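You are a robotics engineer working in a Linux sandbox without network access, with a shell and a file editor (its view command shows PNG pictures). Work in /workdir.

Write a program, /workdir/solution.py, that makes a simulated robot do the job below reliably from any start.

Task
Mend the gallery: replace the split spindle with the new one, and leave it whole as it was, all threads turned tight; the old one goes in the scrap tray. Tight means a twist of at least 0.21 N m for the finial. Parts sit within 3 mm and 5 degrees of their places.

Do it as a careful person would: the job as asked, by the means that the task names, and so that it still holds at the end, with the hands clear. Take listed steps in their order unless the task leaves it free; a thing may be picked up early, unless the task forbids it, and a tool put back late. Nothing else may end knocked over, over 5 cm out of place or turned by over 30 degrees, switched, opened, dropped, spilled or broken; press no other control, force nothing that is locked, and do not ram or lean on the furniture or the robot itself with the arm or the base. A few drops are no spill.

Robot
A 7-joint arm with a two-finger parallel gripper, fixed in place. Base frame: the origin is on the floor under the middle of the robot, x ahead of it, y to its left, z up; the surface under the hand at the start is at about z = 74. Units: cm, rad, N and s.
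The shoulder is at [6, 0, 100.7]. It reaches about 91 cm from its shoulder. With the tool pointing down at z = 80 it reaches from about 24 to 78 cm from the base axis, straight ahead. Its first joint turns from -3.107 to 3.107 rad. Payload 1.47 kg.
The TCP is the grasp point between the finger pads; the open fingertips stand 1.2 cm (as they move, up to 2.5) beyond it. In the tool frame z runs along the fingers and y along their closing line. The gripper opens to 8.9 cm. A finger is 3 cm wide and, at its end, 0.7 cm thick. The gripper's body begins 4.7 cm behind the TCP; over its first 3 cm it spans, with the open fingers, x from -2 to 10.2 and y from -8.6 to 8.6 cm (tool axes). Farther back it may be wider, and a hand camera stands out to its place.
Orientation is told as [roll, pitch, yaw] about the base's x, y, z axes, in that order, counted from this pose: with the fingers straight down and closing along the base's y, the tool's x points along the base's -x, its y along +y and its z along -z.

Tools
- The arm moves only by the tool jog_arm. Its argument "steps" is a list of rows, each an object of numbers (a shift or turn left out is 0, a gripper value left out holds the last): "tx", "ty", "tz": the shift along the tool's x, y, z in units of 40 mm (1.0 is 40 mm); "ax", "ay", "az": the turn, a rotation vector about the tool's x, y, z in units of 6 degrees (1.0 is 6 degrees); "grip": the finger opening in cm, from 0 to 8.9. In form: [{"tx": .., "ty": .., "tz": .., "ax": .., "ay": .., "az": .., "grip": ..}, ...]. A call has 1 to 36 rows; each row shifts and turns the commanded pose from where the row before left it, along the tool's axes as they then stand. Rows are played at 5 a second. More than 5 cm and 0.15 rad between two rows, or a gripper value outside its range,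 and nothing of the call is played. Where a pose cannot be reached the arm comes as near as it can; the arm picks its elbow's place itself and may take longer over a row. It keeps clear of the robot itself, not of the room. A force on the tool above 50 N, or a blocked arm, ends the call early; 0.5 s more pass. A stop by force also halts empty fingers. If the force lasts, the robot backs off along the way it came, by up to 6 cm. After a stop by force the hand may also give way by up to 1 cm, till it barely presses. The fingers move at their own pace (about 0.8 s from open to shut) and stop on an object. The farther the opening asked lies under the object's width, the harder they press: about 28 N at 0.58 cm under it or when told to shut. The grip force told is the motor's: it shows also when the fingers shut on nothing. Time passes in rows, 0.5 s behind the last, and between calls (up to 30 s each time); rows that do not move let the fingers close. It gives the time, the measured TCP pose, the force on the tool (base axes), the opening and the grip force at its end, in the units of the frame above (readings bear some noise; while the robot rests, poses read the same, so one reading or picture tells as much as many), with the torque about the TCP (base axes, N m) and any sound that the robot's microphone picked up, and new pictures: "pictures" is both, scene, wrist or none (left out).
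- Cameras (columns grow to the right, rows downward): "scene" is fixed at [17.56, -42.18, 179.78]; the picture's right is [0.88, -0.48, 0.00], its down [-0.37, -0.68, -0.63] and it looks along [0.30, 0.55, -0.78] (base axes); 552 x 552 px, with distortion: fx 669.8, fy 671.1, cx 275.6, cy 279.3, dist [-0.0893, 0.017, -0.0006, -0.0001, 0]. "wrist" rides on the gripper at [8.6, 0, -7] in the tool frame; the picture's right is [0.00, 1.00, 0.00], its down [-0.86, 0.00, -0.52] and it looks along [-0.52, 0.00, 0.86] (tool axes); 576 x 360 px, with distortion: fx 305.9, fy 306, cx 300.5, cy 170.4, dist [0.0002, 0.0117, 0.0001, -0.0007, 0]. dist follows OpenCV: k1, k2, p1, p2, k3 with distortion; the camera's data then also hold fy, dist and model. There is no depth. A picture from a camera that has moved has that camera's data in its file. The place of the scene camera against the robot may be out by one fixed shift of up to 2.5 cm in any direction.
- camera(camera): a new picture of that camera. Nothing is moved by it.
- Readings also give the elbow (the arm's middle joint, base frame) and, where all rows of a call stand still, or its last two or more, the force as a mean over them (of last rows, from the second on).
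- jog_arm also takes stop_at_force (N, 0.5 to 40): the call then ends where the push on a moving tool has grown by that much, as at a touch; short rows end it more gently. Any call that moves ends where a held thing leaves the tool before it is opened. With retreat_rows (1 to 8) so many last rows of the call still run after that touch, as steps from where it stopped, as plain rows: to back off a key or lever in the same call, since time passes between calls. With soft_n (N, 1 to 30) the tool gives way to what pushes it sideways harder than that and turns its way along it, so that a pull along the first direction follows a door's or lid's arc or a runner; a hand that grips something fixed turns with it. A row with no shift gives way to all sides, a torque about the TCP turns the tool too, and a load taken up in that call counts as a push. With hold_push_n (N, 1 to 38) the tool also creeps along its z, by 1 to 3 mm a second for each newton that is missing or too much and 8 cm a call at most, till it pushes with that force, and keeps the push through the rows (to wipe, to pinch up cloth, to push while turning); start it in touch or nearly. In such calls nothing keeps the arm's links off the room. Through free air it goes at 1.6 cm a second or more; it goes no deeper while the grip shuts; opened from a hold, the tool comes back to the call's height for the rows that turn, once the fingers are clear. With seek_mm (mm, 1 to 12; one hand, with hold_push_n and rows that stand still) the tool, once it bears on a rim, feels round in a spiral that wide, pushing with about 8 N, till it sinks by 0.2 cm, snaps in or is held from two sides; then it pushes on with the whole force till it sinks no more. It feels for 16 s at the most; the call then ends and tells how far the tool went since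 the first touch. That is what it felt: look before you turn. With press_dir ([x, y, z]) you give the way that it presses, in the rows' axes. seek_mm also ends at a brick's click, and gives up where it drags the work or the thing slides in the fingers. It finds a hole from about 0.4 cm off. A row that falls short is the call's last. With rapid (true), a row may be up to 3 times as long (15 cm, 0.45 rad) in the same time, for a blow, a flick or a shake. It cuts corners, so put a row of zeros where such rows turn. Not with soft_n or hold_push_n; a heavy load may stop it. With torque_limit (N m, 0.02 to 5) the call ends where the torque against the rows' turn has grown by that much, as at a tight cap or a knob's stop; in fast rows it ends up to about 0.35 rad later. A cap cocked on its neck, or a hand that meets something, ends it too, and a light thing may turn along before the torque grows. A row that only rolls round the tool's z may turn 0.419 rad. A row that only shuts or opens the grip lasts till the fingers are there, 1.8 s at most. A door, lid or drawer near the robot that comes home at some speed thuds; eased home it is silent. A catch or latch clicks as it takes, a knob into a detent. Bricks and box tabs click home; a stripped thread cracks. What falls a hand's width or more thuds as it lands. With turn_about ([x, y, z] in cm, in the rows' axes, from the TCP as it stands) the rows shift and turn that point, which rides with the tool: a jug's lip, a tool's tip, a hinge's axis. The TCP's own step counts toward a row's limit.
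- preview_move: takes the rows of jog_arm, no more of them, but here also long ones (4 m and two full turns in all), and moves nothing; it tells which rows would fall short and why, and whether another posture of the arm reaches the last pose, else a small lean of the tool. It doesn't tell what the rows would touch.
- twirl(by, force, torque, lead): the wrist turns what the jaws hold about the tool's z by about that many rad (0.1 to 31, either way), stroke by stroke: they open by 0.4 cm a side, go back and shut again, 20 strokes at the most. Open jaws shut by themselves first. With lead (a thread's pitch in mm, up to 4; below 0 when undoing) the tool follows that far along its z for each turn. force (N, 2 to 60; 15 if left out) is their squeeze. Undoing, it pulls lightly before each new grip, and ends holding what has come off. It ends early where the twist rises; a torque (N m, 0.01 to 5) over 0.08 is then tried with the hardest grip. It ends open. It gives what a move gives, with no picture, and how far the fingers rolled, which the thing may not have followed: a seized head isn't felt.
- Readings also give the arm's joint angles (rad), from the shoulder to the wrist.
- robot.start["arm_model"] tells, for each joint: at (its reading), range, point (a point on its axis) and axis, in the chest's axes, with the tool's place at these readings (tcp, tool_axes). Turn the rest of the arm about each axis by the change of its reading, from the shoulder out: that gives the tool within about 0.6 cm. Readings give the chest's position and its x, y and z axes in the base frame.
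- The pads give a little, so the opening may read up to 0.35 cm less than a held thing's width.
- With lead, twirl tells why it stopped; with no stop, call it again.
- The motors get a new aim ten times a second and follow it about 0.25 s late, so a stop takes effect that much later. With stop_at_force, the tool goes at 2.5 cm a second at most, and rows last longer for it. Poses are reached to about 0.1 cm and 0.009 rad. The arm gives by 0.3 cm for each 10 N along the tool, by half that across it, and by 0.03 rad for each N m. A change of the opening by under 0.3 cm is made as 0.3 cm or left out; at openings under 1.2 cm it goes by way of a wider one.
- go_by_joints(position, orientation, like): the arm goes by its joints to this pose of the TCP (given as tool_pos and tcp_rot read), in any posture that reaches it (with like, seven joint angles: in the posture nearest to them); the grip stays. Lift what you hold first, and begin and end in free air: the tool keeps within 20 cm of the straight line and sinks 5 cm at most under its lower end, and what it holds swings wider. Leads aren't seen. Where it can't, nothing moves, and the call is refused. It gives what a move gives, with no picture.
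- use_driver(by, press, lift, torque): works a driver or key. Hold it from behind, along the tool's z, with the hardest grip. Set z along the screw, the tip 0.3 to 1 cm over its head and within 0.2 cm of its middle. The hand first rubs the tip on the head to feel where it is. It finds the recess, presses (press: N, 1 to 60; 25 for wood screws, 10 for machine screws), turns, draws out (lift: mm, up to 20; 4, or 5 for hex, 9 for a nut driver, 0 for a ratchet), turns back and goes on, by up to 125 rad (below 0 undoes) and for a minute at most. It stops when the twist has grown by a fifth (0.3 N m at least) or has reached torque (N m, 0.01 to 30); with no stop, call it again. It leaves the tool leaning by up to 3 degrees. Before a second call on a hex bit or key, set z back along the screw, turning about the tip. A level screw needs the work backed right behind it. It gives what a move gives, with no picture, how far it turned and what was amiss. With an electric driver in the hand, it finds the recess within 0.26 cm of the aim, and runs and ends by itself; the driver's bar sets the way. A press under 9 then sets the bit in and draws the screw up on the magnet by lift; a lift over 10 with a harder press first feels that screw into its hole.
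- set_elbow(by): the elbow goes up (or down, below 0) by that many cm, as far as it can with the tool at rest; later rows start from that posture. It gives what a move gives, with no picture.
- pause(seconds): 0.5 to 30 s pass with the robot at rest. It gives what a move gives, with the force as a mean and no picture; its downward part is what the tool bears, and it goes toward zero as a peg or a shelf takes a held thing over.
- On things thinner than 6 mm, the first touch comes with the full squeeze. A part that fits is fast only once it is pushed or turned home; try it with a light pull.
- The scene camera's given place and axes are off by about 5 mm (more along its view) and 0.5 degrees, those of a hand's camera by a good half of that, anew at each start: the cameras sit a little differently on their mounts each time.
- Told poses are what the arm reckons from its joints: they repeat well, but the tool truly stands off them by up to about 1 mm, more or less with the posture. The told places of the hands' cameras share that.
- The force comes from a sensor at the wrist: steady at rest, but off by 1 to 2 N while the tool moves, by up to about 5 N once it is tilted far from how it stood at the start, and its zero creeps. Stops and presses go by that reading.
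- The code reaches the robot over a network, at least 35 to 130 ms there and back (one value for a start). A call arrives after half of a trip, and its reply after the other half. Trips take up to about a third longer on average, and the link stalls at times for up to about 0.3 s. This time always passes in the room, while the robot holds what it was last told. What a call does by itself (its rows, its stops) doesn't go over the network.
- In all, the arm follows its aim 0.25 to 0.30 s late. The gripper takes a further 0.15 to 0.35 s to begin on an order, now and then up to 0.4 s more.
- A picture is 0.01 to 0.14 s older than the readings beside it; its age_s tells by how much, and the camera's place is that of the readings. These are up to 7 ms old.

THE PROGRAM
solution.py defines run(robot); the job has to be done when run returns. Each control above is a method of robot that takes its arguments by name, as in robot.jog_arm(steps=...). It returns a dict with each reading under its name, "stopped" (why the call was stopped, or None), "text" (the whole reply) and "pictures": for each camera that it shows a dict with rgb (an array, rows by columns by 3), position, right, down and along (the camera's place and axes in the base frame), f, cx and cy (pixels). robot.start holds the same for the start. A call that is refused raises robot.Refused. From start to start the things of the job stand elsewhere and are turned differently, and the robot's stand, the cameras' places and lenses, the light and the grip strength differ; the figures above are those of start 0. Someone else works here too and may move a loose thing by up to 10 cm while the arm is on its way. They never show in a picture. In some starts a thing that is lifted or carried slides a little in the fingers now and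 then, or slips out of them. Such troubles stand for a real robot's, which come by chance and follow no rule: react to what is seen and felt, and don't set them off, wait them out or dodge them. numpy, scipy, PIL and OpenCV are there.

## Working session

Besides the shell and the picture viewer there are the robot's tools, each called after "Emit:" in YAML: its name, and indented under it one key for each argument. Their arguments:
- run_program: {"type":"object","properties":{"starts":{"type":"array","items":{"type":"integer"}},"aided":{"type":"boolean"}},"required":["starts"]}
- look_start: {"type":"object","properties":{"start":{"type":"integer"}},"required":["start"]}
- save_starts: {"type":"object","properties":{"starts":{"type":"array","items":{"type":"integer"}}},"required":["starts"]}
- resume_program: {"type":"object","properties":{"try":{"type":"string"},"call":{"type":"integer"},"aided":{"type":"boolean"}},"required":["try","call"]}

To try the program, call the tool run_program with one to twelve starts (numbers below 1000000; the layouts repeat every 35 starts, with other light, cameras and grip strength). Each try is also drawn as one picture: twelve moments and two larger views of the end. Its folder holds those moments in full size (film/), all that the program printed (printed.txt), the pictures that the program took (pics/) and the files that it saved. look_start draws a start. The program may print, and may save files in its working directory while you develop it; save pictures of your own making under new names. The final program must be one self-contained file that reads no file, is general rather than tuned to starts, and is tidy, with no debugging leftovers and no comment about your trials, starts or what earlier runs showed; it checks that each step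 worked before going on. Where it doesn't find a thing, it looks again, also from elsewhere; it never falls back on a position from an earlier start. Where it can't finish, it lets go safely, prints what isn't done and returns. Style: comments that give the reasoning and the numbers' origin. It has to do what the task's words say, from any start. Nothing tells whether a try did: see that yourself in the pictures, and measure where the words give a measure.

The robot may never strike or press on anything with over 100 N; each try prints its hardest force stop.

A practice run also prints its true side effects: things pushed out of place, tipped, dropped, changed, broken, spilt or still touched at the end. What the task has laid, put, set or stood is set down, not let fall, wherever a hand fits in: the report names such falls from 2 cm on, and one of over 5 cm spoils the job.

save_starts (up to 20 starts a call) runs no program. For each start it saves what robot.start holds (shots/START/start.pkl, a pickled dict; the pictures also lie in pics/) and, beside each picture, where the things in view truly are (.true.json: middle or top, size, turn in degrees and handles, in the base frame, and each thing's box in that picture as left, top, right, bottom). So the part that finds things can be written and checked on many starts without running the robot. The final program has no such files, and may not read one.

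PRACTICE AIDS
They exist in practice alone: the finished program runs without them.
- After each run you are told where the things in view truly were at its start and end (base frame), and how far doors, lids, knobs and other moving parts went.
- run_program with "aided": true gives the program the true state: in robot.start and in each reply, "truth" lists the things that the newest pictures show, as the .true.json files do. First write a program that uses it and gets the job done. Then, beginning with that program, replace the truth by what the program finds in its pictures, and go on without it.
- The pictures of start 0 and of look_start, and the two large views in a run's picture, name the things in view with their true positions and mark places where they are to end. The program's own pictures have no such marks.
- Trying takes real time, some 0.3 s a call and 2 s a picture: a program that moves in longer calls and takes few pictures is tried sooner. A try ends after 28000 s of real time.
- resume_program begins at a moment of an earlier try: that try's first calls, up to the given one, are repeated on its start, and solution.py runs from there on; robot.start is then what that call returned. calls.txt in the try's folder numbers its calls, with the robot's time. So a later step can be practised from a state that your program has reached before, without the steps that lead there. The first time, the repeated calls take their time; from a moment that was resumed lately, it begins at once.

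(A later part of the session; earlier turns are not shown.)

Emit:
run_program:
  starts: [123,124,125,126,127,128,129,130,131,132,133,134]
  aided: false

```text
start 123: the program ran to its end; ended at 824 s after 453 calls; force stops 0; side effects: none; picture: runs/082_start123/film.png
truly, at the start (base frame, cm): spindle middle [58.0, 41.0, 78.5], turned -90.0 degrees; spindle middle [58.0, 36.0, 78.5], turned -90.0 degrees; spindle middle [58.0, 31.0, 78.5], turned -90.0 degrees; spindle middle [66.8, 53.2, 78.7], turned -68.0 degrees; spindle middle [58.0, 21.0, 78.5], turned -90.0 degrees; top rail middle [58.0, 31.0, 82.0], turned -90.0 degrees; capping middle [58.0, 31.0, 83.2], turned -90.0 degrees; finial middle [58.0, 46.0, 85.7], turned -90.0 degrees; finial middle [58.0, 16.0, 85.7], turned -90.0 degrees; split spindle middle [58.0, 26.0, 78.5], turned -90.0 degrees; scrap tray top [62.0, 1.0, 74.4], turned -90.0 degrees
truly, at the end (base frame, cm): spindle middle [58.0, 41.0, 78.5], turned -90.0 degrees; spindle middle [58.0, 36.0, 78.5], turned -90.0 degrees; spindle middle [58.0, 31.0, 78.5], turned -90.0 degrees; spindle middle [58.0, 26.0, 78.5], turned -110.0 degrees; spindle middle [58.0, 21.0, 78.5], turned -90.0 degrees; top rail middle [58.0, 31.0, 82.0], turned -90.0 degrees; capping middle [58.1, 31.0, 83.2], turned -90.0 degrees; finial middle [58.0, 46.0, 85.7], turned 38.0 degrees; finial middle [58.0, 16.0, 85.7], turned 22.0 degrees; split spindle middle [60.3, 0.9, 75.3], turned -90.0 degrees; scrap tray top [62.1, 1.0, 74.4], turned -90.0 degrees; spindle block middle [66.8, 53.2, 75.2], turned -63.0 degrees; scrap tray middle [62.1, 1.0, 75.7], turned -90.0 degrees

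start 124: the program ran to its end; ended at 842 s after 445 calls; force stops 0; side effects: none; picture: runs/082_start124/film.png
truly, at the start (base frame, cm): spindle middle [58.0, 31.0, 78.5], turned -90.0 degrees; spindle middle [58.0, 26.0, 78.5], turned -90.0 degrees; spindle middle [58.0, 21.0, 78.5], turned -90.0 degrees; spindle middle [63.5, 49.4, 78.7], turned -113.0 degrees; spindle middle [58.0, 11.0, 78.5], turned -90.0 degrees; top rail middle [58.0, 21.0, 82.0], turned -90.0 degrees; capping middle [58.0, 21.0, 83.2], turned -90.0 degrees; finial middle [58.0, 36.0, 85.7], turned -90.0 degrees; finial middle [58.0, 6.0, 85.7], turned -90.0 degrees; split spindle middle [58.0, 16.0, 78.5], turned -90.0 degrees; scrap tray top [62.0, -9.0, 74.4], turned -90.0 degrees
truly, at the end (base frame, cm): spindle middle [58.0, 31.0, 78.5], turned -90.0 degrees; spindle middle [58.0, 26.0, 78.5], turned -90.0 degrees; spindle middle [58.0, 21.0, 78.5], turned -90.0 degrees; spindle middle [58.0, 16.0, 78.5], turned -154.0 degrees; spindle middle [58.0, 11.0, 78.5], turned -90.0 degrees; capping middle [58.1, 21.1, 83.2], turned -90.0 degrees; finial middle [58.0, 36.0, 85.7], turned 31.0 degrees; finial middle [58.0, 6.0, 85.7], turned 17.0 degrees; split spindle middle [60.3, -9.0, 75.3], turned -90.0 degrees; scrap tray top [62.1, -9.0, 74.4], turned -90.0 degrees; spindle block middle [63.5, 49.4, 75.2], turned -108.0 degrees; scrap tray middle [62.1, -9.0, 75.7], turned -90.0 degrees; leaflet middle [87.5, 19.4, 87.3], turned -78.0 degrees

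start 125: the program ran to its end; ended at 878 s after 516 calls; force stops 0; side effects: none; picture: runs/082_start125/film.png
truly, at the start (base frame, cm): spindle middle [70.0, -19.1, 78.5], turned -135.0 degrees; spindle middle [66.5, -22.6, 78.5], turned -135.0 degrees; spindle middle [62.9, -26.2, 78.5], turned -135.0 degrees; spindle middle [87.1, -12.4, 78.7], turned -151.0 degrees; spindle middle [55.9, -33.2, 78.5], turned -135.0 degrees; top rail middle [62.9, -26.2, 82.0], turned -135.0 degrees; capping middle [62.9, -26.2, 83.2], turned -135.0 degrees; finial middle [73.5, -15.5, 85.7], turned -135.0 degrees; finial middle [52.3, -36.8, 85.7], turned -135.0 degrees; split spindle middle [59.4, -29.7, 78.5], turned -135.0 degrees; scrap tray top [44.6, -50.2, 74.4], turned -135.0 degrees
truly, at the end (base frame, cm): spindle middle [70.0, -19.1, 78.5], turned -135.0 degrees; spindle middle [66.5, -22.6, 78.5], turned -135.0 degrees; spindle middle [62.9, -26.2, 78.5], turned -135.0 degrees; spindle middle [59.4, -29.7, 78.5], turned 173.0 degrees; spindle middle [55.9, -33.2, 78.5], turned -135.0 degrees; capping middle [63.1, -26.2, 83.2], turned -135.0 degrees; finial middle [73.5, -15.5, 85.7], turned -12.0 degrees; finial middle [52.3, -36.8, 85.7], turned -11.0 degrees; split spindle middle [43.5, -49.3, 75.3], turned -135.0 degrees; scrap tray top [44.6, -50.2, 74.4], turned -135.0 degrees; spindle block middle [87.1, -12.4, 75.2], turned -146.0 degrees; scrap tray middle [44.6, -50.2, 75.7], turned -135.0 degrees; leaflet middle [74.1, -52.5, 87.3], turned -140.0 degrees
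Mishap: the fingers met something over the top rail.

start 126: the program ran to its end; ended at 902 s after 486 calls; force stops 0; side effects: none; picture: runs/082_start126/film.png
truly, at the start (base frame, cm): spindle middle [53.0, 41.0, 78.5], turned -90.0 degrees; spindle middle [53.0, 36.0, 78.5], turned -90.0 degrees; spindle middle [53.0, 31.0, 78.5], turned -90.0 degrees; spindle middle [58.0, 55.9, 78.7], turned -92.0 degrees; spindle middle [53.0, 21.0, 78.5], turned -90.0 degrees; top rail middle [53.0, 31.0, 82.0], turned -90.0 degrees; capping middle [53.0, 31.0, 83.2], turned -90.0 degrees; finial middle [53.0, 46.0, 85.7], turned -90.0 degrees; finial middle [53.0, 16.0, 85.7], turned -90.0 degrees; split spindle middle [53.0, 26.0, 78.5], turned -90.0 degrees; scrap tray top [57.0, 1.0, 74.4], turned -90.0 degrees
truly, at the end (base frame, cm): spindle middle [53.0, 41.0, 78.5], turned -90.0 degrees; spindle middle [53.0, 36.0, 78.5], turned -90.0 degrees; spindle middle [53.0, 31.0, 78.5], turned -90.0 degrees; spindle middle [53.0, 26.0, 78.5], turned -138.0 degrees; spindle middle [53.0, 21.0, 78.5], turned -90.0 degrees; top rail middle [53.1, 31.0, 82.0], turned -90.0 degrees; capping middle [53.0, 31.0, 83.2], turned -90.0 degrees; finial middle [53.0, 46.0, 85.7], turned 22.0 degrees; finial middle [53.0, 16.0, 85.7], turned 24.0 degrees; split spindle middle [55.7, 0.8, 75.3], turned -92.0 degrees; scrap tray top [57.1, 1.0, 74.4], turned -90.0 degrees; spindle block middle [58.0, 55.9, 75.2], turned -87.0 degrees; scrap tray middle [57.1, 1.0, 75.7], turned -90.0 degrees

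start 127: the program ran to its end; ended at 1059 s after 527 calls; force stops 0; side effects: none; picture: runs/082_start127/film.png
truly, at the start (base frame, cm): spindle middle [73.5, -1.4, 78.5], turned -135.0 degrees; spindle middle [70.0, -4.9, 78.5], turned -135.0 degrees; spindle middle [66.5, -8.5, 78.5], turned -135.0 degrees; spindle middle [71.0, 11.1, 78.7], turned -150.0 degrees; spindle middle [59.4, -15.5, 78.5], turned -135.0 degrees; top rail middle [66.5, -8.5, 82.0], turned -135.0 degrees; capping middle [66.5, -8.5, 83.2], turned -135.0 degrees; finial middle [77.1, 2.1, 85.7], turned -135.0 degrees; finial middle [55.9, -19.1, 85.7], turned -135.0 degrees; split spindle middle [62.9, -12.0, 78.5], turned -135.0 degrees; scrap tray top [48.1, -32.5, 74.4], turned -135.0 degrees; scrap tray middle [48.1, -32.5, 75.7], turned -135.0 degrees
truly, at the end (base frame, cm): spindle middle [73.5, -1.4, 78.5], turned -135.0 degrees; spindle middle [70.0, -4.9, 78.5], turned -135.0 degrees; spindle middle [66.5, -8.5, 78.5], turned -135.0 degrees; spindle middle [62.9, -12.0, 78.5], turned 157.0 degrees; spindle middle [59.4, -15.6, 78.5], turned -135.0 degrees; top rail middle [66.4, -8.5, 82.0], turned -135.0 degrees; capping middle [66.5, -8.6, 83.2], turned -135.0 degrees; finial middle [77.1, 2.1, 85.7], turned -33.0 degrees; finial middle [55.9, -19.1, 85.7], turned -18.0 degrees; split spindle middle [47.0, -31.4, 75.3], turned -135.0 degrees; scrap tray top [48.1, -32.6, 74.4], turned -135.0 degrees; spindle block middle [70.9, 11.1, 75.2], turned -145.0 degrees; scrap tray middle [48.1, -32.6, 75.7], turned -135.0 degrees; leaflet middle [89.9, -26.3, 87.3], turned -122.0 degrees

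start 128: the program ran to its end; ended at 1061 s after 537 calls; force stops 0; side effects: none; picture: runs/082_start128/film.png
truly, at the start (base frame, cm): spindle middle [63.0, 41.0, 78.5], turned -90.0 degrees; spindle middle [63.0, 36.0, 78.5], turned -90.0 degrees; spindle middle [63.0, 31.0, 78.5], turned -90.0 degrees; spindle middle [67.9, 58.8, 78.7], turned -105.0 degrees; spindle middle [63.0, 21.0, 78.5], turned -90.0 degrees; top rail middle [63.0, 31.0, 82.0], turned -90.0 degrees; capping middle [63.0, 31.0, 83.2], turned -90.0 degrees; finial middle [63.0, 46.0, 85.7], turned -90.0 degrees; finial middle [63.0, 16.0, 85.7], turned -90.0 degrees; split spindle middle [63.0, 26.0, 78.5], turned -90.0 degrees; scrap tray top [67.0, 1.0, 74.4], turned -90.0 degrees; scrap tray middle [67.0, 1.0, 75.7], turned -90.0 degrees
truly, at the end (base frame, cm): spindle middle [63.0, 41.0, 78.5], turned -90.0 degrees; spindle middle [63.0, 36.0, 78.5], turned -90.0 degrees; spindle middle [63.0, 31.0, 78.5], turned -90.0 degrees; spindle middle [63.0, 26.0, 78.5], turned -148.0 degrees; spindle middle [63.0, 21.0, 78.5], turned -90.0 degrees; capping middle [63.1, 31.1, 83.2], turned -90.0 degrees; finial middle [63.0, 46.0, 85.7], turned 7.0 degrees; finial middle [63.0, 16.0, 85.7], turned 29.0 degrees; split spindle middle [65.9, 1.0, 75.3], turned -90.0 degrees; scrap tray top [67.1, 1.0, 74.4], turned -90.0 degrees; spindle block middle [67.9, 58.8, 75.2], turned -100.0 degrees; scrap tray middle [67.1, 1.0, 75.7], turned -90.0 degrees

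start 129: the program ran to its end; ended at 1105 s after 560 calls; force stops 0; side effects: none; picture: runs/082_start129/film.png
truly, at the start (base frame, cm): spindle middle [63.0, 41.0, 78.5], turned -90.0 degrees; spindle middle [63.0, 36.0, 78.5], turned -90.0 degrees; spindle middle [63.0, 31.0, 78.5], turned -90.0 degrees; spindle middle [71.4, 49.5, 78.7], turned -125.0 degrees; spindle middle [63.0, 21.0, 78.5], turned -90.0 degrees; top rail middle [63.0, 31.0, 82.0], turned -90.0 degrees; capping middle [63.0, 31.0, 83.2], turned -90.0 degrees; finial middle [63.0, 46.0, 85.7], turned -90.0 degrees; finial middle [63.0, 16.0, 85.7], turned -90.0 degrees; split spindle middle [63.0, 26.0, 78.5], turned -90.0 degrees; scrap tray top [67.0, 1.0, 74.4], turned -90.0 degrees; scrap tray middle [67.0, 1.0, 75.7], turned -90.0 degrees
truly, at the end (base frame, cm): spindle middle [63.0, 41.0, 78.5], turned -90.0 degrees; spindle middle [63.0, 36.0, 78.5], turned -90.0 degrees; spindle middle [63.0, 31.0, 78.5], turned -90.0 degrees; spindle middle [63.0, 26.0, 78.5], turned -163.0 degrees; spindle middle [63.0, 21.0, 78.5], turned -90.0 degrees; capping middle [63.0, 31.0, 83.2], turned -90.0 degrees; finial middle [63.0, 46.0, 85.7], turned 6.0 degrees; finial middle [63.0, 16.0, 85.7], turned -1.0 degrees; split spindle middle [66.0, 0.8, 75.3], turned -91.0 degrees; scrap tray top [67.0, 1.0, 74.4], turned -90.0 degrees; spindle block middle [71.4, 49.6, 75.2], turned -120.0 degrees; scrap tray middle [67.0, 1.0, 75.7], turned -90.0 degrees
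Mishap: the top rail has slipped out of the fingers.
Mishap: the fingers did not close on the top rail.

start 130: the program ran to its end; ended at 1023 s after 511 calls; force stops 0; side effects: none; picture: runs/082_start130/film.png
truly, at the start (base frame, cm): spindle middle [58.0, 46.0, 78.5], turned -90.0 degrees; spindle middle [58.0, 41.0, 78.5], turned -90.0 degrees; spindle middle [58.0, 36.0, 78.5], turned -90.0 degrees; spindle middle [43.9, 51.6, 78.7], turned -61.0 degrees; spindle middle [58.0, 26.0, 78.5], turned -90.0 degrees; top rail middle [58.0, 36.0, 82.0], turned -90.0 degrees; capping middle [58.0, 36.0, 83.2], turned -90.0 degrees; finial middle [58.0, 51.0, 85.7], turned -90.0 degrees; finial middle [58.0, 21.0, 85.7], turned -90.0 degrees; split spindle middle [58.0, 31.0, 78.5], turned -90.0 degrees; scrap tray top [62.0, 6.0, 74.4], turned -90.0 degrees
truly, at the end (base frame, cm): spindle middle [58.0, 46.0, 78.5], turned -90.0 degrees; spindle middle [58.0, 41.0, 78.5], turned -90.0 degrees; spindle middle [58.0, 36.0, 78.5], turned -90.0 degrees; spindle middle [58.0, 31.0, 78.5], turned -115.0 degrees; spindle middle [58.0, 26.0, 78.5], turned -90.0 degrees; top rail middle [58.0, 36.0, 82.0], turned -90.0 degrees; capping middle [58.0, 36.0, 83.2], turned -90.0 degrees; finial middle [58.0, 51.0, 85.7], turned 2.0 degrees; finial middle [58.0, 21.0, 85.7], turned 27.0 degrees; split spindle middle [60.5, 6.0, 75.3], turned -90.0 degrees; scrap tray top [62.0, 6.0, 74.4], turned -90.0 degrees; spindle block middle [43.9, 51.6, 75.2], turned -56.0 degrees; scrap tray middle [62.0, 6.0, 75.7], turned -90.0 degrees

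start 131: the program ran to its end; ended at 788 s after 446 calls; force stops 0; side effects: none; picture: runs/082_start131/film.png
truly, at the start (base frame, cm): spindle middle [48.0, 46.0, 78.5], turned -90.0 degrees; spindle middle [48.0, 41.0, 78.5], turned -90.0 degrees; spindle middle [48.0, 36.0, 78.5], turned -90.0 degrees; spindle middle [36.2, 52.1, 78.7], turned -68.0 degrees; spindle middle [48.0, 26.0, 78.5], turned -90.0 degrees; top rail middle [48.0, 36.0, 82.0], turned -90.0 degrees; capping middle [48.0, 36.0, 83.2], turned -90.0 degrees; finial middle [48.0, 51.0, 85.7], turned -90.0 degrees; finial middle [48.0, 21.0, 85.7], turned -90.0 degrees; split spindle middle [48.0, 31.0, 78.5], turned -90.0 degrees; scrap tray top [52.0, 6.0, 74.4], turned -90.0 degrees; spindle block middle [36.2, 52.1, 75.2], turned -63.0 degrees
truly, at the end (base frame, cm): spindle middle [48.0, 46.0, 78.5], turned -90.0 degrees; spindle middle [48.0, 41.0, 78.5], turned -90.0 degrees; spindle middle [48.0, 36.0, 78.5], turned -90.0 degrees; spindle middle [48.0, 31.0, 78.5], turned -129.0 degrees; spindle middle [48.0, 26.0, 78.5], turned -90.0 degrees; top rail middle [48.0, 36.0, 82.0], turned -90.0 degrees; capping middle [48.0, 35.9, 83.2], turned -90.0 degrees; finial middle [48.0, 51.0, 85.7], turned 26.0 degrees; finial middle [48.0, 21.0, 85.7], turned 29.0 degrees; split spindle middle [50.2, 6.0, 75.3], turned -90.0 degrees; scrap tray top [52.0, 6.0, 74.4], turned -90.0 degrees; spindle block middle [36.2, 52.1, 75.2], turned -63.0 degrees; scrap tray middle [52.0, 6.0, 75.7], turned -90.0 degrees

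start 132: the program ran to its end; ended at 1069 s after 533 calls; force stops 0; side effects: none; picture: runs/082_start132/film.png
truly, at the start (base frame, cm): spindle middle [58.0, 46.0, 78.5], turned -90.0 degrees; spindle middle [58.0, 41.0, 78.5], turned -90.0 degrees; spindle middle [58.0, 36.0, 78.5], turned -90.0 degrees; spindle middle [50.4, 61.1, 78.7], turned -98.0 degrees; spindle middle [58.0, 26.0, 78.5], turned -90.0 degrees; capping middle [58.0, 36.0, 83.2], turned -90.0 degrees; finial middle [58.0, 51.0, 85.7], turned -90.0 degrees; finial middle [58.0, 21.0, 85.7], turned -90.0 degrees; split spindle middle [58.0, 31.0, 78.5], turned -90.0 degrees; scrap tray top [62.0, 6.0, 74.4], turned -90.0 degrees; scrap tray middle [62.0, 6.0, 75.7], turned -90.0 degrees
truly, at the end (base frame, cm): spindle middle [58.0, 46.0, 78.5], turned -90.0 degrees; spindle middle [58.0, 41.0, 78.5], turned -90.0 degrees; spindle middle [58.0, 36.0, 78.5], turned -90.0 degrees; spindle middle [58.0, 31.0, 78.5], turned -152.0 degrees; spindle middle [58.0, 26.0, 78.5], turned -90.0 degrees; capping middle [58.0, 36.0, 83.2], turned -90.0 degrees; finial middle [58.0, 51.0, 85.7], turned 14.0 degrees; finial middle [58.0, 21.0, 85.7], turned 25.0 degrees; split spindle middle [60.3, 6.0, 75.3], turned -90.0 degrees; scrap tray top [62.1, 6.0, 74.4], turned -90.0 degrees; spindle block middle [50.4, 61.1, 75.2], turned -93.0 degrees; scrap tray middle [62.1, 6.0, 75.7], turned -90.0 degrees; leaflet middle [86.2, 38.7, 87.3], turned -74.0 degrees

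start 133: the program ran to its end; ended at 1056 s after 522 calls; force stops 0; side effects: none; picture: runs/082_start133/film.png
truly, at the start (base frame, cm): spindle middle [68.0, 31.0, 78.5], turned -90.0 degrees; spindle middle [68.0, 26.0, 78.5], turned -90.0 degrees; spindle middle [68.0, 21.0, 78.5], turned -90.0 degrees; spindle middle [63.8, 47.8, 78.7], turned -100.0 degrees; spindle middle [68.0, 11.0, 78.5], turned -90.0 degrees; top rail middle [68.0, 21.0, 82.0], turned -90.0 degrees; capping middle [68.0, 21.0, 83.2], turned -90.0 degrees; finial middle [68.0, 36.0, 85.7], turned -90.0 degrees; finial middle [68.0, 6.0, 85.7], turned -90.0 degrees; split spindle middle [68.0, 16.0, 78.5], turned -90.0 degrees; scrap tray top [72.0, -9.0, 74.4], turned -90.0 degrees
truly, at the end (base frame, cm): spindle middle [68.0, 31.0, 78.5], turned -90.0 degrees; spindle middle [68.0, 26.0, 78.5], turned -90.0 degrees; spindle middle [68.0, 21.0, 78.5], turned -90.0 degrees; spindle middle [68.0, 16.0, 78.5], turned -139.0 degrees; spindle middle [68.0, 11.0, 78.5], turned -90.0 degrees; capping middle [68.0, 20.9, 83.2], turned -90.0 degrees; finial middle [68.0, 36.0, 85.7], turned 7.0 degrees; finial middle [68.0, 6.0, 85.7], turned 30.0 degrees; split spindle middle [71.4, -8.2, 75.3], turned -93.0 degrees; scrap tray top [72.1, -9.0, 74.4], turned -90.0 degrees; spindle block middle [63.8, 47.8, 75.2], turned -95.0 degrees; scrap tray middle [72.1, -9.0, 75.7], turned -90.0 degrees; leaflet middle [96.4, 21.6, 87.3], turned -109.0 degrees

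start 134: the program ran to its end; ended at 830 s after 441 calls; force stops 0; side effects: none; picture: runs/082_start134/film.png
truly, at the start (base frame, cm): spindle middle [58.0, 41.0, 78.5], turned -90.0 degrees; spindle middle [58.0, 36.0, 78.5], turned -90.0 degrees; spindle middle [58.0, 31.0, 78.5], turned -90.0 degrees; spindle middle [46.0, 50.6, 78.7], turned -85.0 degrees; spindle middle [58.0, 21.0, 78.5], turned -90.0 degrees; top rail middle [58.0, 31.0, 82.0], turned -90.0 degrees; capping middle [58.0, 31.0, 83.2], turned -90.0 degrees; finial middle [58.0, 46.0, 85.7], turned -90.0 degrees; finial middle [58.0, 16.0, 85.7], turned -90.0 degrees; split spindle middle [58.0, 26.0, 78.5], turned -90.0 degrees; scrap tray top [62.0, 1.0, 74.4], turned -90.0 degrees; scrap tray middle [62.0, 1.0, 75.7], turned -90.0 degrees
truly, at the end (base frame, cm): spindle middle [58.0, 41.0, 78.5], turned -90.0 degrees; spindle middle [58.0, 36.0, 78.5], turned -90.0 degrees; spindle middle [58.0, 31.0, 78.5], turned -90.0 degrees; spindle middle [58.0, 26.0, 78.5], turned -135.0 degrees; spindle middle [58.0, 21.0, 78.5], turned -90.0 degrees; top rail middle [58.1, 31.1, 82.0], turned -90.0 degrees; capping middle [58.0, 31.0, 83.2], turned -90.0 degrees; finial middle [58.0, 46.0, 85.7], turned 30.0 degrees; finial middle [58.0, 16.0, 85.7], turned 36.0 degrees; split spindle middle [60.1, 1.8, 75.3], turned -88.0 degrees; scrap tray top [62.0, 1.0, 74.4], turned -90.0 degrees; spindle block middle [46.0, 50.6, 75.2], turned -80.0 degrees; scrap tray middle [62.0, 1.0, 75.7], turned -90.0 degrees; leaflet middle [88.0, 28.2, 87.3], turned -96.0 degrees
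```

Emit:
run_program:
  starts: [135,136,137,138,139,140,141,142,143,144,145,146]
  aided: false

```text
start 135: the program ran to its end; ended at 822 s after 427 calls; force stops 0; side effects: none; picture: runs/083_start135/film.png
truly, at the start (base frame, cm): spindle middle [58.0, 36.0, 78.5], turned -90.0 degrees; spindle middle [58.0, 31.0, 78.5], turned -90.0 degrees; spindle middle [58.0, 26.0, 78.5], turned -90.0 degrees; spindle middle [63.8, 51.4, 78.7], turned -71.0 degrees; spindle middle [58.0, 16.0, 78.5], turned -90.0 degrees; top rail middle [58.0, 26.0, 82.0], turned -90.0 degrees; capping middle [58.0, 26.0, 83.2], turned -90.0 degrees; finial middle [58.0, 41.0, 85.7], turned -90.0 degrees; finial middle [58.0, 11.0, 85.7], turned -90.0 degrees; split spindle middle [58.0, 21.0, 78.5], turned -90.0 degrees; scrap tray top [62.0, -4.0, 74.4], turned -90.0 degrees; scrap tray middle [62.0, -4.0, 75.7], turned -90.0 degrees
truly, at the end (base frame, cm): spindle middle [58.0, 36.0, 78.5], turned -90.0 degrees; spindle middle [58.0, 31.0, 78.5], turned -90.0 degrees; spindle middle [58.0, 26.0, 78.5], turned -90.0 degrees; spindle middle [58.0, 21.0, 78.5], turned -112.0 degrees; spindle middle [58.0, 16.0, 78.5], turned -90.0 degrees; top rail middle [58.1, 26.0, 82.0], turned -90.0 degrees; capping middle [58.0, 26.1, 83.2], turned -90.0 degrees; finial middle [58.0, 41.0, 85.7], turned 31.0 degrees; finial middle [58.0, 11.0, 85.7], turned 36.0 degrees; split spindle middle [60.4, -4.1, 75.3], turned -90.0 degrees; scrap tray top [62.1, -4.0, 74.4], turned -90.0 degrees; spindle block middle [63.8, 51.3, 75.2], turned -66.0 degrees; scrap tray middle [62.1, -4.0, 75.7], turned -90.0 degrees; leaflet middle [84.4, 17.5, 87.3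], turned -91.0 degrees

start 136: the program ran to its end; ended at 802 s after 435 calls; force stops 0; side effects: none; picture: runs/083_start136/film.png
truly, at the start (base frame, cm): spindle middle [53.0, 36.0, 78.5], turned -90.0 degrees; spindle middle [53.0, 31.0, 78.5], turned -90.0 degrees; spindle middle [53.0, 26.0, 78.5], turned -90.0 degrees; spindle middle [45.9, 52.4, 78.7], turned -57.0 degrees; spindle middle [53.0, 16.0, 78.5], turned -90.0 degrees; top rail middle [53.0, 26.0, 82.0], turned -90.0 degrees; capping middle [53.0, 26.0, 83.2], turned -90.0 degrees; finial middle [53.0, 41.0, 85.7], turned -90.0 degrees; finial middle [53.0, 11.0, 85.7], turned -90.0 degrees; split spindle middle [53.0, 21.0, 78.5], turned -90.0 degrees; scrap tray top [57.0, -4.0, 74.4], turned -90.0 degrees; spindle block middle [45.9, 52.4, 75.2], turned -52.0 degrees
truly, at the end (base frame, cm): spindle middle [53.0, 36.0, 78.5], turned -90.0 degrees; spindle middle [53.0, 31.0, 78.5], turned -90.0 degrees; spindle middle [53.0, 26.0, 78.5], turned -90.0 degrees; spindle middle [53.0, 21.0, 78.5], turned -110.0 degrees; spindle middle [53.0, 16.0, 78.5], turned -90.0 degrees; top rail middle [53.0, 26.0, 82.0], turned -90.0 degrees; capping middle [53.1, 26.0, 83.2], turned -90.0 degrees; finial middle [53.0, 41.0, 85.7], turned 49.0 degrees; finial middle [53.0, 11.0, 85.7], turned 51.0 degrees; split spindle middle [55.3, -4.0, 75.3], turned -90.0 degrees; scrap tray top [57.1, -4.0, 74.4], turned -90.0 degrees; spindle block middle [45.9, 52.5, 75.2], turned -52.0 degrees; scrap tray middle [57.1, -4.0, 75.7], turned -90.0 degrees; leaflet middle [81.0, 29.1, 87.3], turned -75.0 degrees

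start 137: the program ran to its end; ended at 871 s after 449 calls; force stops 0; side effects: none; picture: runs/083_start137/film.png
truly, at the start (base frame, cm): spindle middle [48.0, 31.0, 78.5], turned -90.0 degrees; spindle middle [48.0, 26.0, 78.5], turned -90.0 degrees; spindle middle [48.0, 21.0, 78.5], turned -90.0 degrees; spindle middle [40.8, 46.2, 78.7], turned -130.0 degrees; spindle middle [48.0, 11.0, 78.5], turned -90.0 degrees; top rail middle [48.0, 21.0, 82.0], turned -90.0 degrees; capping middle [48.0, 21.0, 83.2], turned -90.0 degrees; finial middle [48.0, 36.0, 85.7], turned -90.0 degrees; finial middle [48.0, 6.0, 85.7], turned -90.0 degrees; split spindle middle [48.0, 16.0, 78.5], turned -90.0 degrees; scrap tray top [52.0, -9.0, 74.4], turned -90.0 degrees; scrap tray middle [52.0, -9.0, 75.7], turned -90.0 degrees
truly, at the end (base frame, cm): spindle middle [48.0, 31.0, 78.5], turned -90.0 degrees; spindle middle [48.0, 26.0, 78.5], turned -90.0 degrees; spindle middle [48.0, 21.0, 78.5], turned -90.0 degrees; spindle middle [48.0, 16.0, 78.5], turned 177.0 degrees; spindle middle [48.0, 11.0, 78.5], turned -90.0 degrees; top rail middle [48.0, 21.0, 82.0], turned -90.0 degrees; capping middle [48.0, 20.9, 83.2], turned -90.0 degrees; finial middle [48.0, 36.0, 85.7], turned 37.0 degrees; finial middle [48.0, 6.0, 85.7], turned 32.0 degrees; split spindle middle [50.7, -9.1, 75.3], turned -90.0 degrees; scrap tray top [52.1, -9.0, 74.4], turned -90.0 degrees; spindle block middle [40.8, 46.2, 75.2], turned -125.0 degrees; scrap tray middle [52.1, -9.0, 75.7], turned -90.0 degrees; leaflet middle [76.2, 30.2, 87.3], turned -104.0 degrees
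Mishap: the capping has slipped out of the fingers.

start 138: the program ran to its end; ended at 839 s after 454 calls; force stops 0; side effects: none; picture: runs/083_start138/film.png
truly, at the start (base frame, cm): spindle middle [58.0, 36.0, 78.5], turned -90.0 degrees; spindle middle [58.0, 31.0, 78.5], turned -90.0 degrees; spindle middle [58.0, 26.0, 78.5], turned -90.0 degrees; spindle middle [50.3, 44.1, 78.7], turned -126.0 degrees; spindle middle [58.0, 16.0, 78.5], turned -90.0 degrees; top rail middle [58.0, 26.0, 82.0], turned -90.0 degrees; capping middle [58.0, 26.0, 83.2], turned -90.0 degrees; finial middle [58.0, 41.0, 85.7], turned -90.0 degrees; finial middle [58.0, 11.0, 85.7], turned -90.0 degrees; split spindle middle [58.0, 21.0, 78.5], turned -90.0 degrees; scrap tray top [62.0, -4.0, 74.4], turned -90.0 degrees; spindle block middle [50.3, 44.1, 75.2], turned -121.0 degrees
truly, at the end (base frame, cm): spindle middle [58.0, 36.0, 78.5], turned -90.0 degrees; spindle middle [58.0, 31.0, 78.5], turned -90.0 degrees; spindle middle [58.0, 26.0, 78.5], turned -90.0 degrees; spindle middle [58.0, 21.0, 78.5], turned -173.0 degrees; spindle middle [58.0, 16.0, 78.5], turned -90.0 degrees; top rail middle [58.0, 26.0, 82.0], turned -90.0 degrees; capping middle [58.0, 25.9, 83.2], turned -90.0 degrees; finial middle [58.0, 41.0, 85.7], turned 31.0 degrees; finial middle [58.0, 11.0, 85.7], turned 36.0 degrees; split spindle middle [60.3, -4.1, 75.3], turned -90.0 degrees; scrap tray top [62.0, -4.0, 74.4], turned -90.0 degrees; spindle block middle [50.3, 44.1, 75.2], turned -121.0 degrees; leaflet middle [82.9, 36.0, 87.3], turned -81.0 degrees; scrap tray middle [62.0, -4.0, 75.7], turned -90.0 degrees

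start 139: the program ran to its end; ended at 903 s after 487 calls; force stops 0; side effects: none; picture: runs/083_start139/film.png
truly, at the start (base frame, cm): spindle middle [58.0, 31.0, 78.5], turned -90.0 degrees; spindle middle [58.0, 26.0, 78.5], turned -90.0 degrees; spindle middle [58.0, 21.0, 78.5], turned -90.0 degrees; spindle middle [50.5, 37.4, 78.7], turned -84.0 degrees; spindle middle [58.0, 11.0, 78.5], turned -90.0 degrees; top rail middle [58.0, 21.0, 82.0], turned -90.0 degrees; capping middle [58.0, 21.0, 83.2], turned -90.0 degrees; finial middle [58.0, 36.0, 85.7], turned -90.0 degrees; finial middle [58.0, 6.0, 85.7], turned -90.0 degrees; split spindle middle [58.0, 16.0, 78.5], turned -90.0 degrees; scrap tray top [62.0, -9.0, 74.4], turned -90.0 degrees; scrap tray middle [62.0, -9.0, 75.7], turned -90.0 degrees
truly, at the end (base frame, cm): spindle middle [58.0, 31.0, 78.5], turned -90.0 degrees; spindle middle [58.0, 26.0, 78.5], turned -90.0 degrees; spindle middle [58.0, 21.0, 78.5], turned -90.0 degrees; spindle middle [58.0, 16.0, 78.5], turned -124.0 degrees; spindle middle [58.0, 11.0, 78.5], turned -90.0 degrees; top rail middle [57.9, 20.9, 82.0], turned -90.0 degrees; capping middle [58.0, 20.9, 83.2], turned -90.0 degrees; finial middle [58.0, 36.0, 85.7], turned 33.0 degrees; finial middle [58.0, 6.0, 85.7], turned 30.0 degrees; split spindle middle [60.4, -8.9, 75.3], turned -90.0 degrees; scrap tray top [62.0, -9.0, 74.4], turned -90.0 degrees; spindle block middle [50.5, 37.4, 75.2], turned -79.0 degrees; scrap tray middle [62.0, -9.0, 75.7], turned -90.0 degrees; leaflet middle [83.8, 33.2, 87.3], turned -81.0 degrees
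Mishap: the capping does not meet its seat.

start 140: the program ran to its end; ended at 860 s after 484 calls; force stops 0; side effects: none; picture: runs/083_start140/film.png
truly, at the start (base frame, cm): spindle middle [53.0, 41.0, 78.5], turned -90.0 degrees; spindle middle [53.0, 36.0, 78.5], turned -90.0 degrees; spindle middle [53.0, 31.0, 78.5], turned -90.0 degrees; spindle middle [60.9, 51.5, 78.7], turned -111.0 degrees; spindle middle [53.0, 21.0, 78.5], turned -90.0 degrees; top rail middle [53.0, 31.0, 82.0], turned -90.0 degrees; capping middle [53.0, 31.0, 83.2], turned -90.0 degrees; finial middle [53.0, 46.0, 85.7], turned -90.0 degrees; finial middle [53.0, 16.0, 85.7], turned -90.0 degrees; split spindle middle [53.0, 26.0, 78.5], turned -90.0 degrees; scrap tray top [57.0, 1.0, 74.4], turned -90.0 degrees
truly, at the end (base frame, cm): spindle middle [53.0, 41.0, 78.5], turned -90.0 degrees; spindle middle [53.0, 36.0, 78.5], turned -90.0 degrees; spindle middle [53.0, 31.0, 78.5], turned -90.0 degrees; spindle middle [53.0, 26.0, 78.5], turned -155.0 degrees; spindle middle [53.0, 21.0, 78.5], turned -90.0 degrees; top rail middle [53.0, 31.0, 82.0], turned -90.0 degrees; capping middle [53.1, 31.0, 83.2], turned -90.0 degrees; finial middle [53.0, 46.0, 85.7], turned 43.0 degrees; finial middle [53.0, 16.0, 85.7], turned 41.0 degrees; split spindle middle [55.8, 1.0, 75.3], turned -90.0 degrees; scrap tray top [57.0, 1.0, 74.4], turned -90.0 degrees; spindle block middle [60.9, 51.5, 75.2], turned -106.0 degrees; scrap tray middle [57.0, 1.0, 75.7], turned -90.0 degrees
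Mishap: the hand met something on its way.
Mishap: the capping has slipped out of the fingers.

start 141: the program ran to its end; ended at 807 s after 426 calls; force stops 0; side effects: none; picture: runs/083_start141/film.png
truly, at the start (base frame, cm): spindle middle [53.0, 46.0, 78.5], turned -90.0 degrees; spindle middle [53.0, 41.0, 78.5], turned -90.0 degrees; spindle middle [53.0, 36.0, 78.5], turned -90.0 degrees; spindle middle [60.7, 53.7, 78.7], turned -83.0 degrees; spindle middle [53.0, 26.0, 78.5], turned -90.0 degrees; top rail middle [53.0, 36.0, 82.0], turned -90.0 degrees; capping middle [53.0, 36.0, 83.2], turned -90.0 degrees; finial middle [53.0, 51.0, 85.7], turned -90.0 degrees; finial middle [53.0, 21.0, 85.7], turned -90.0 degrees; split spindle middle [53.0, 31.0, 78.5], turned -90.0 degrees; scrap tray top [57.0, 6.0, 74.4], turned -90.0 degrees; scrap tray middle [57.0, 6.0, 75.7], turned -90.0 degrees
truly, at the end (base frame, cm): spindle middle [53.0, 46.0, 78.5], turned -90.0 degrees; spindle middle [53.0, 41.0, 78.5], turned -90.0 degrees; spindle middle [53.0, 36.0, 78.5], turned -90.0 degrees; spindle middle [53.0, 31.0, 78.5], turned -128.0 degrees; spindle middle [53.0, 26.0, 78.5], turned -90.0 degrees; top rail middle [53.1, 36.1, 82.0], turned -90.0 degrees; capping middle [53.0, 36.0, 83.2], turned -90.0 degrees; finial middle [53.0, 51.0, 85.7], turned 13.0 degrees; finial middle [53.0, 21.0, 85.7], turned 17.0 degrees; split spindle middle [55.1, 6.0, 75.3], turned -90.0 degrees; scrap tray top [57.1, 6.0, 74.4], turned -90.0 degrees; spindle block middle [60.7, 53.7, 75.2], turned -79.0 degrees; scrap tray middle [57.1, 6.0, 75.7], turned -90.0 degrees

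start 142: the program ran to its end; ended at 1060 s after 556 calls; force stops 0; side effects: none; picture: runs/083_start142/film.png
truly, at the start (base frame, cm): spindle middle [73.5, -1.4, 78.5], turned -135.0 degrees; spindle middle [70.0, -4.9, 78.5], turned -135.0 degrees; spindle middle [66.5, -8.5, 78.5], turned -135.0 degrees; spindle middle [86.5, 3.5, 78.7], turned -140.0 degrees; spindle middle [59.4, -15.5, 78.5], turned -135.0 degrees; top rail middle [66.5, -8.5, 82.0], turned -135.0 degrees; capping middle [66.5, -8.5, 83.2], turned -135.0 degrees; finial middle [77.1, 2.1, 85.7], turned -135.0 degrees; finial middle [55.9, -19.1, 85.7], turned -135.0 degrees; split spindle middle [62.9, -12.0, 78.5], turned -135.0 degrees; scrap tray top [48.1, -32.5, 74.4], turned -135.0 degrees; scrap tray middle [48.1, -32.5, 75.7], turned -135.0 degrees
truly, at the end (base frame, cm): spindle middle [73.6, -1.4, 78.5], turned -135.0 degrees; spindle middle [70.0, -4.9, 78.5], turned -135.0 degrees; spindle middle [66.5, -8.5, 78.5], turned -135.0 degrees; spindle middle [63.0, -12.0, 78.5], turned 174.0 degrees; spindle middle [59.4, -15.5, 78.5], turned -134.0 degrees; capping middle [66.5, -8.5, 83.2], turned -135.0 degrees; finial middle [77.1, 2.1, 85.7], turned -34.0 degrees; finial middle [55.9, -19.1, 85.7], turned -16.0 degrees; split spindle middle [46.8, -31.3, 75.3], turned -135.0 degrees; scrap tray top [48.1, -32.5, 74.4], turned -135.0 degrees; spindle block middle [86.5, 3.5, 75.2], turned -135.0 degrees; scrap tray middle [48.1, -32.5, 75.7], turned -135.0 degrees
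Mishap: the new spindle jams in its socket.

start 143: the program ran to its end; ended at 840 s after 460 calls; force stops 0; side effects: none; picture: runs/083_start143/film.png
truly, at the start (base frame, cm): spindle middle [48.0, 41.0, 78.5], turned -90.0 degrees; spindle middle [48.0, 36.0, 78.5], turned -90.0 degrees; spindle middle [48.0, 31.0, 78.5], turned -90.0 degrees; spindle middle [40.6, 55.4, 78.7], turned -54.0 degrees; spindle middle [48.0, 21.0, 78.5], turned -90.0 degrees; top rail middle [48.0, 31.0, 82.0], turned -90.0 degrees; capping middle [48.0, 31.0, 83.2], turned -90.0 degrees; finial middle [48.0, 46.0, 85.7], turned -90.0 degrees; finial middle [48.0, 16.0, 85.7], turned -90.0 degrees; split spindle middle [48.0, 26.0, 78.5], turned -90.0 degrees; scrap tray top [52.0, 1.0, 74.4], turned -90.0 degrees; spindle block middle [40.6, 55.4, 75.2], turned -49.0 degrees
truly, at the end (base frame, cm): spindle middle [48.0, 41.0, 78.5], turned -90.0 degrees; spindle middle [48.0, 36.0, 78.5], turned -90.0 degrees; spindle middle [48.0, 31.0, 78.5], turned -90.0 degrees; spindle middle [48.0, 26.0, 78.5], turned -111.0 degrees; spindle middle [48.0, 21.0, 78.5], turned -90.0 degrees; top rail middle [48.0, 31.0, 82.0], turned -90.0 degrees; capping middle [48.1, 30.9, 83.2], turned -90.0 degrees; finial middle [48.0, 46.0, 85.7], turned 44.0 degrees; finial middle [48.0, 16.0, 85.7], turned 44.0 degrees; split spindle middle [50.6, 1.0, 75.3], turned -90.0 degrees; scrap tray top [52.1, 1.0, 74.4], turned -90.0 degrees; spindle block middle [40.6, 55.4, 75.2], turned -49.0 degrees; scrap tray middle [52.1, 1.0, 75.7], turned -90.0 degrees; leaflet middle [73.6, 43.3, 87.3], turned -95.0 degrees

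start 144: the program ran to its end; ended at 810 s after 444 calls; force stops 0; side effects: none; picture: runs/083_start144/film.png
truly, at the start (base frame, cm): spindle middle [53.0, 36.0, 78.5], turned -90.0 degrees; spindle middle [53.0, 31.0, 78.5], turned -90.0 degrees; spindle middle [53.0, 26.0, 78.5], turned -90.0 degrees; spindle middle [46.8, 54.2, 78.7], turned -55.0 degrees; spindle middle [53.0, 16.0, 78.5], turned -90.0 degrees; top rail middle [53.0, 26.0, 82.0], turned -90.0 degrees; capping middle [53.0, 26.0, 83.2], turned -90.0 degrees; finial middle [53.0, 41.0, 85.7], turned -90.0 degrees; finial middle [53.0, 11.0, 85.7], turned -90.0 degrees; split spindle middle [53.0, 21.0, 78.5], turned -90.0 degrees; scrap tray top [57.0, -4.0, 74.4], turned -90.0 degrees
truly, at the end (base frame, cm): spindle middle [53.0, 36.0, 78.5], turned -90.0 degrees; spindle middle [53.0, 31.0, 78.5], turned -90.0 degrees; spindle middle [53.0, 26.0, 78.5], turned -90.0 degrees; spindle middle [53.0, 21.0, 78.5], turned -108.0 degrees; spindle middle [53.0, 16.0, 78.5], turned -90.0 degrees; top rail middle [53.1, 26.0, 82.0], turned -90.0 degrees; capping middle [53.1, 26.0, 83.2], turned -90.0 degrees; finial middle [53.0, 41.0, 85.7], turned 30.0 degrees; finial middle [53.0, 11.0, 85.7], turned 31.0 degrees; split spindle middle [55.7, -4.1, 75.3], turned -90.0 degrees; scrap tray top [57.0, -4.0, 74.4], turned -90.0 degrees; spindle block middle [46.8, 54.2, 75.2], turned -50.0 degrees; scrap tray middle [57.0, -4.0, 75.7], turned -90.0 degrees; leaflet middle [83.7, 29.2, 87.3], turned -97.0 degrees

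start 145: the program ran to its end; ended at 1080 s after 530 calls; force stops 0; side effects: none; picture: runs/083_start145/film.png
truly, at the start (base frame, cm): spindle middle [58.0, 46.0, 78.5], turned -90.0 degrees; spindle middle [58.0, 41.0, 78.5], turned -90.0 degrees; spindle middle [58.0, 36.0, 78.5], turned -90.0 degrees; spindle middle [60.5, 61.8, 78.7], turned -100.0 degrees; spindle middle [58.0, 26.0, 78.5], turned -90.0 degrees; top rail middle [58.0, 36.0, 82.0], turned -90.0 degrees; capping middle [58.0, 36.0, 83.2], turned -90.0 degrees; finial middle [58.0, 51.0, 85.7], turned -90.0 degrees; finial middle [58.0, 21.0, 85.7], turned -90.0 degrees; split spindle middle [58.0, 31.0, 78.5], turned -90.0 degrees; scrap tray top [62.0, 6.0, 74.4], turned -90.0 degrees; scrap tray middle [62.0, 6.0, 75.7], turned -90.0 degrees
truly, at the end (base frame, cm): spindle middle [58.0, 46.0, 78.5], turned -90.0 degrees; spindle middle [58.0, 41.0, 78.5], turned -90.0 degrees; spindle middle [58.0, 36.0, 78.5], turned -90.0 degrees; spindle middle [58.0, 31.0, 78.5], turned -150.0 degrees; spindle middle [58.0, 26.0, 78.5], turned -90.0 degrees; top rail middle [58.1, 35.9, 82.0], turned -90.0 degrees; capping middle [58.0, 36.0, 83.2], turned -90.0 degrees; finial middle [58.0, 51.0, 85.7], turned 14.0 degrees; finial middle [58.0, 21.0, 85.7], turned 25.0 degrees; split spindle middle [60.9, 6.0, 75.3], turned -90.0 degrees; scrap tray top [62.1, 6.0, 74.4], turned -90.0 degrees; spindle block middle [60.5, 61.8, 75.2], turned -95.0 degrees; scrap tray middle [62.1, 6.0, 75.7], turned -90.0 degrees

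start 146: the program ran to its end; ended at 827 s after 448 calls; force stops 0; side effects: none; picture: runs/083_start146/film.png
truly, at the start (base frame, cm): spindle middle [53.0, 46.0, 78.5], turned -90.0 degrees; spindle middle [53.0, 41.0, 78.5], turned -90.0 degrees; spindle middle [53.0, 36.0, 78.5], turned -90.0 degrees; spindle middle [62.6, 56.3, 78.7], turned -75.0 degrees; spindle middle [53.0, 26.0, 78.5], turned -90.0 degrees; top rail middle [53.0, 36.0, 82.0], turned -90.0 degrees; capping middle [53.0, 36.0, 83.2], turned -90.0 degrees; finial middle [53.0, 51.0, 85.7], turned -90.0 degrees; finial middle [53.0, 21.0, 85.7], turned -90.0 degrees; split spindle middle [53.0, 31.0, 78.5], turned -90.0 degrees; scrap tray top [57.0, 6.0, 74.4], turned -90.0 degrees
truly, at the end (base frame, cm): spindle middle [53.0, 46.0, 78.5], turned -90.0 degrees; spindle middle [53.0, 41.0, 78.5], turned -90.0 degrees; spindle middle [53.0, 36.0, 78.5], turned -90.0 degrees; spindle middle [53.0, 31.0, 78.5], turned -121.0 degrees; spindle middle [53.0, 26.0, 78.5], turned -90.0 degrees; top rail middle [53.0, 36.0, 82.0], turned -90.0 degrees; capping middle [52.9, 36.0, 83.2], turned -90.0 degrees; finial middle [53.0, 51.0, 85.7], turned 24.0 degrees; finial middle [53.0, 21.0, 85.7], turned 27.0 degrees; split spindle middle [55.1, 6.0, 75.3], turned -90.0 degrees; scrap tray top [57.1, 6.0, 74.4], turned -90.0 degrees; spindle block middle [62.6, 56.4, 75.2], turned -70.0 degrees; scrap tray middle [57.1, 6.0, 75.7], turned -90.0 degrees; leaflet middle [82.5, 26.0, 87.3], turned -100.0 degrees
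```

View /workdir/runs/083_start140/film.png

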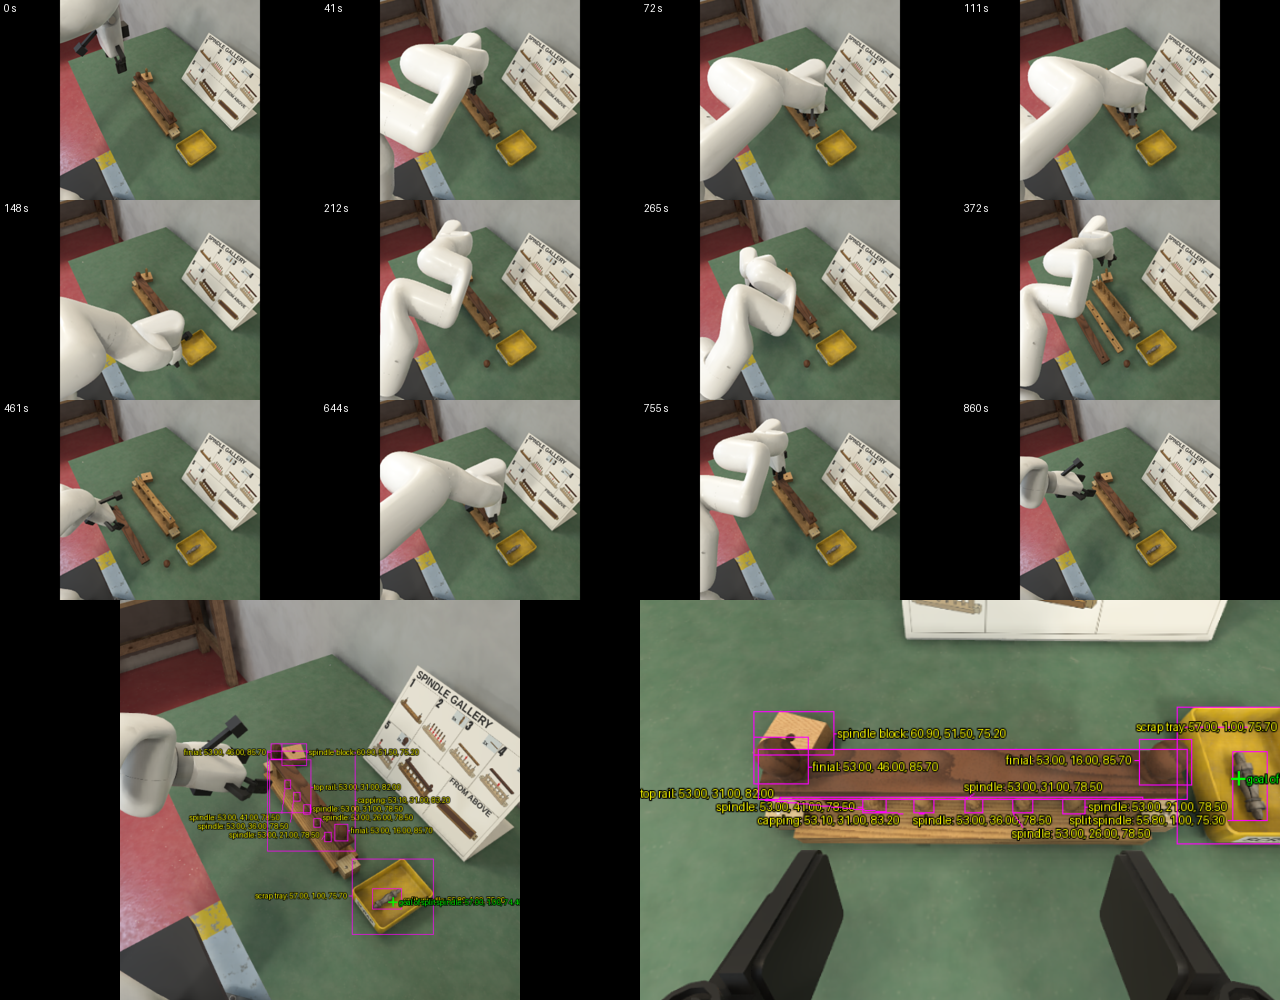

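```bash
cd /workdir/runs; for s in 140 139; do echo == $s; grep -n camera 083_start$s/calls.txt | tr '\n' ';' | sed 's/ s camera//g'; echo; ls 083_start$s/pics | grep png | tr '\n' ' '; echo; done
```

```text
== 140
5:5 8.9;8:8 13.0;11:11 17.8;14:14 21.6;17:17 26.7;20:20 33.7;154:154 327.9;157:157 331.9;170:170 353.3;177:177 364.4;180:180 369.7;183:183 372.9;207:207 414.6;210:210 420.1;234:234 462.1;237:237 467.6;252:252 489.5;255:255 493.4;258:258 498.0;261:261 501.5;264:264 506.7;267:267 511.2;270:270 516.6;294:294 558.3;297:297 561.3;388:388 706.4;391:391 710.0;484:484 859.5;
000_scene.png 000_wrist.png 006_wrist.png 010_wrist.png 013_wrist.png 017_wrist.png 021_wrist.png 025_wrist.png 187_wrist.png 191_wrist.png 205_wrist.png 212_wrist.png 215_wrist.png 219_wrist.png 244_wrist.png 248_wrist.png 274_wrist.png 277_wrist.png 293_wrist.png 296_wrist.png 299_wrist.png 302_wrist.png 305_wrist.png 308_wrist.png 312_wrist.png 337_wrist.png 340_wrist.png 435_wrist.png 438_wrist.png 535_wrist.png 
== 139
5:5 10.2;8:8 14.4;11:11 19.4;16:16 28.1;19:19 33.2;22:22 40.4;160:160 343.4;163:163 347.6;176:176 369.1;185:185 385.3;188:188 390.5;191:191 394.1;215:215 435.3;218:218 440.9;239:239 480.4;242:242 486.0;272:272 546.3;275:275 550.0;278:278 555.6;302:302 598.4;305:305 602.1;393:393 746.5;396:396 750.3;487:487 902.5;
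000_scene.png 000_wrist.png 006_wrist.png 010_wrist.png 013_wrist.png 020_wrist.png 024_wrist.png 028_wrist.png 193_wrist.png 197_wrist.png 211_wrist.png 220_wrist.png 224_wrist.png 227_wrist.png 253_wrist.png 256_wrist.png 278_wrist.png 282_wrist.png 314_wrist.png 317_wrist.png 320_wrist.png 346_wrist.png 349_wrist.png 441_wrist.png 444_wrist.png 538_wrist.png 
```

```bash
cd /workdir/runs; sed -n 236,254p 083_start140/calls.txt | tr '\n' ';'; echo; sed -n 240,273p 083_start139/calls.txt | tr '\n' ';'; python3 - <<'EOF'
from PIL import Image
fs = ['083_start140/pics/277_wrist.png','083_start140/pics/293_wrist.png','083_start140/pics/302_wrist.png','083_start139/pics/282_wrist.png','083_start139/pics/314_wrist.png','083_start139/pics/320_wrist.png']
im = Image.new('RGB', (1728, 720))
for i, f in enumerate(fs): im.paste(Image.open(f), (576 * (i % 3), 360 * (i // 3)))
im.resize((1296, 540)).save('/workdir/dev/m_140.png')
EOF
```

```text
236 467.6 s jog_arm;237 467.6 s camera;238 468.5 s jog_arm;239 469.7 s jog_arm;240 470.5 s jog_arm;241 471.7 s jog_arm;242 472.4 s jog_arm;243 474.2 s jog_arm;244 475.4 s jog_arm;245 477.3 s jog_arm;246 478.7 s jog_arm;247 480.7 s jog_arm;248 481.7 s jog_arm;249 484.1 s jog_arm;250 488.3 s jog_arm;251 489.4 s jog_arm;252 489.5 s camera;253 492.1 s jog_arm;254 493.3 s jog_arm;
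240 484.7 s jog_arm;241 485.9 s jog_arm;242 486.0 s camera;243 486.9 s jog_arm;244 488.1 s jog_arm;245 489.0 s jog_arm;246 490.2 s jog_arm;247 491.1 s jog_arm;248 493.1 s jog_arm;249 494.3 s jog_arm;250 496.3 s jog_arm;251 497.7 s jog_arm;252 501.4 s jog_arm;253 506.4 s jog_arm;254 507.2 s jog_arm;255 508.0 s jog_arm;256 509.3 s jog_arm;257 510.1 s jog_arm;258 511.3 s jog_arm;259 512.2 s jog_arm;260 519.0 s jog_arm;261 521.2 s jog_arm;262 522.7 s jog_arm;263 527.3 s jog_arm;264 530.0 s jog_arm;265 533.4 s jog_arm;266 535.7 s jog_arm;267 538.3 s jog_arm;268 539.5 s jog_arm;269 540.8 s jog_arm;270 545.0 s jog_arm;271 546.2 s jog_arm;272 546.3 s camera;273 548.7 s jog_arm;
```

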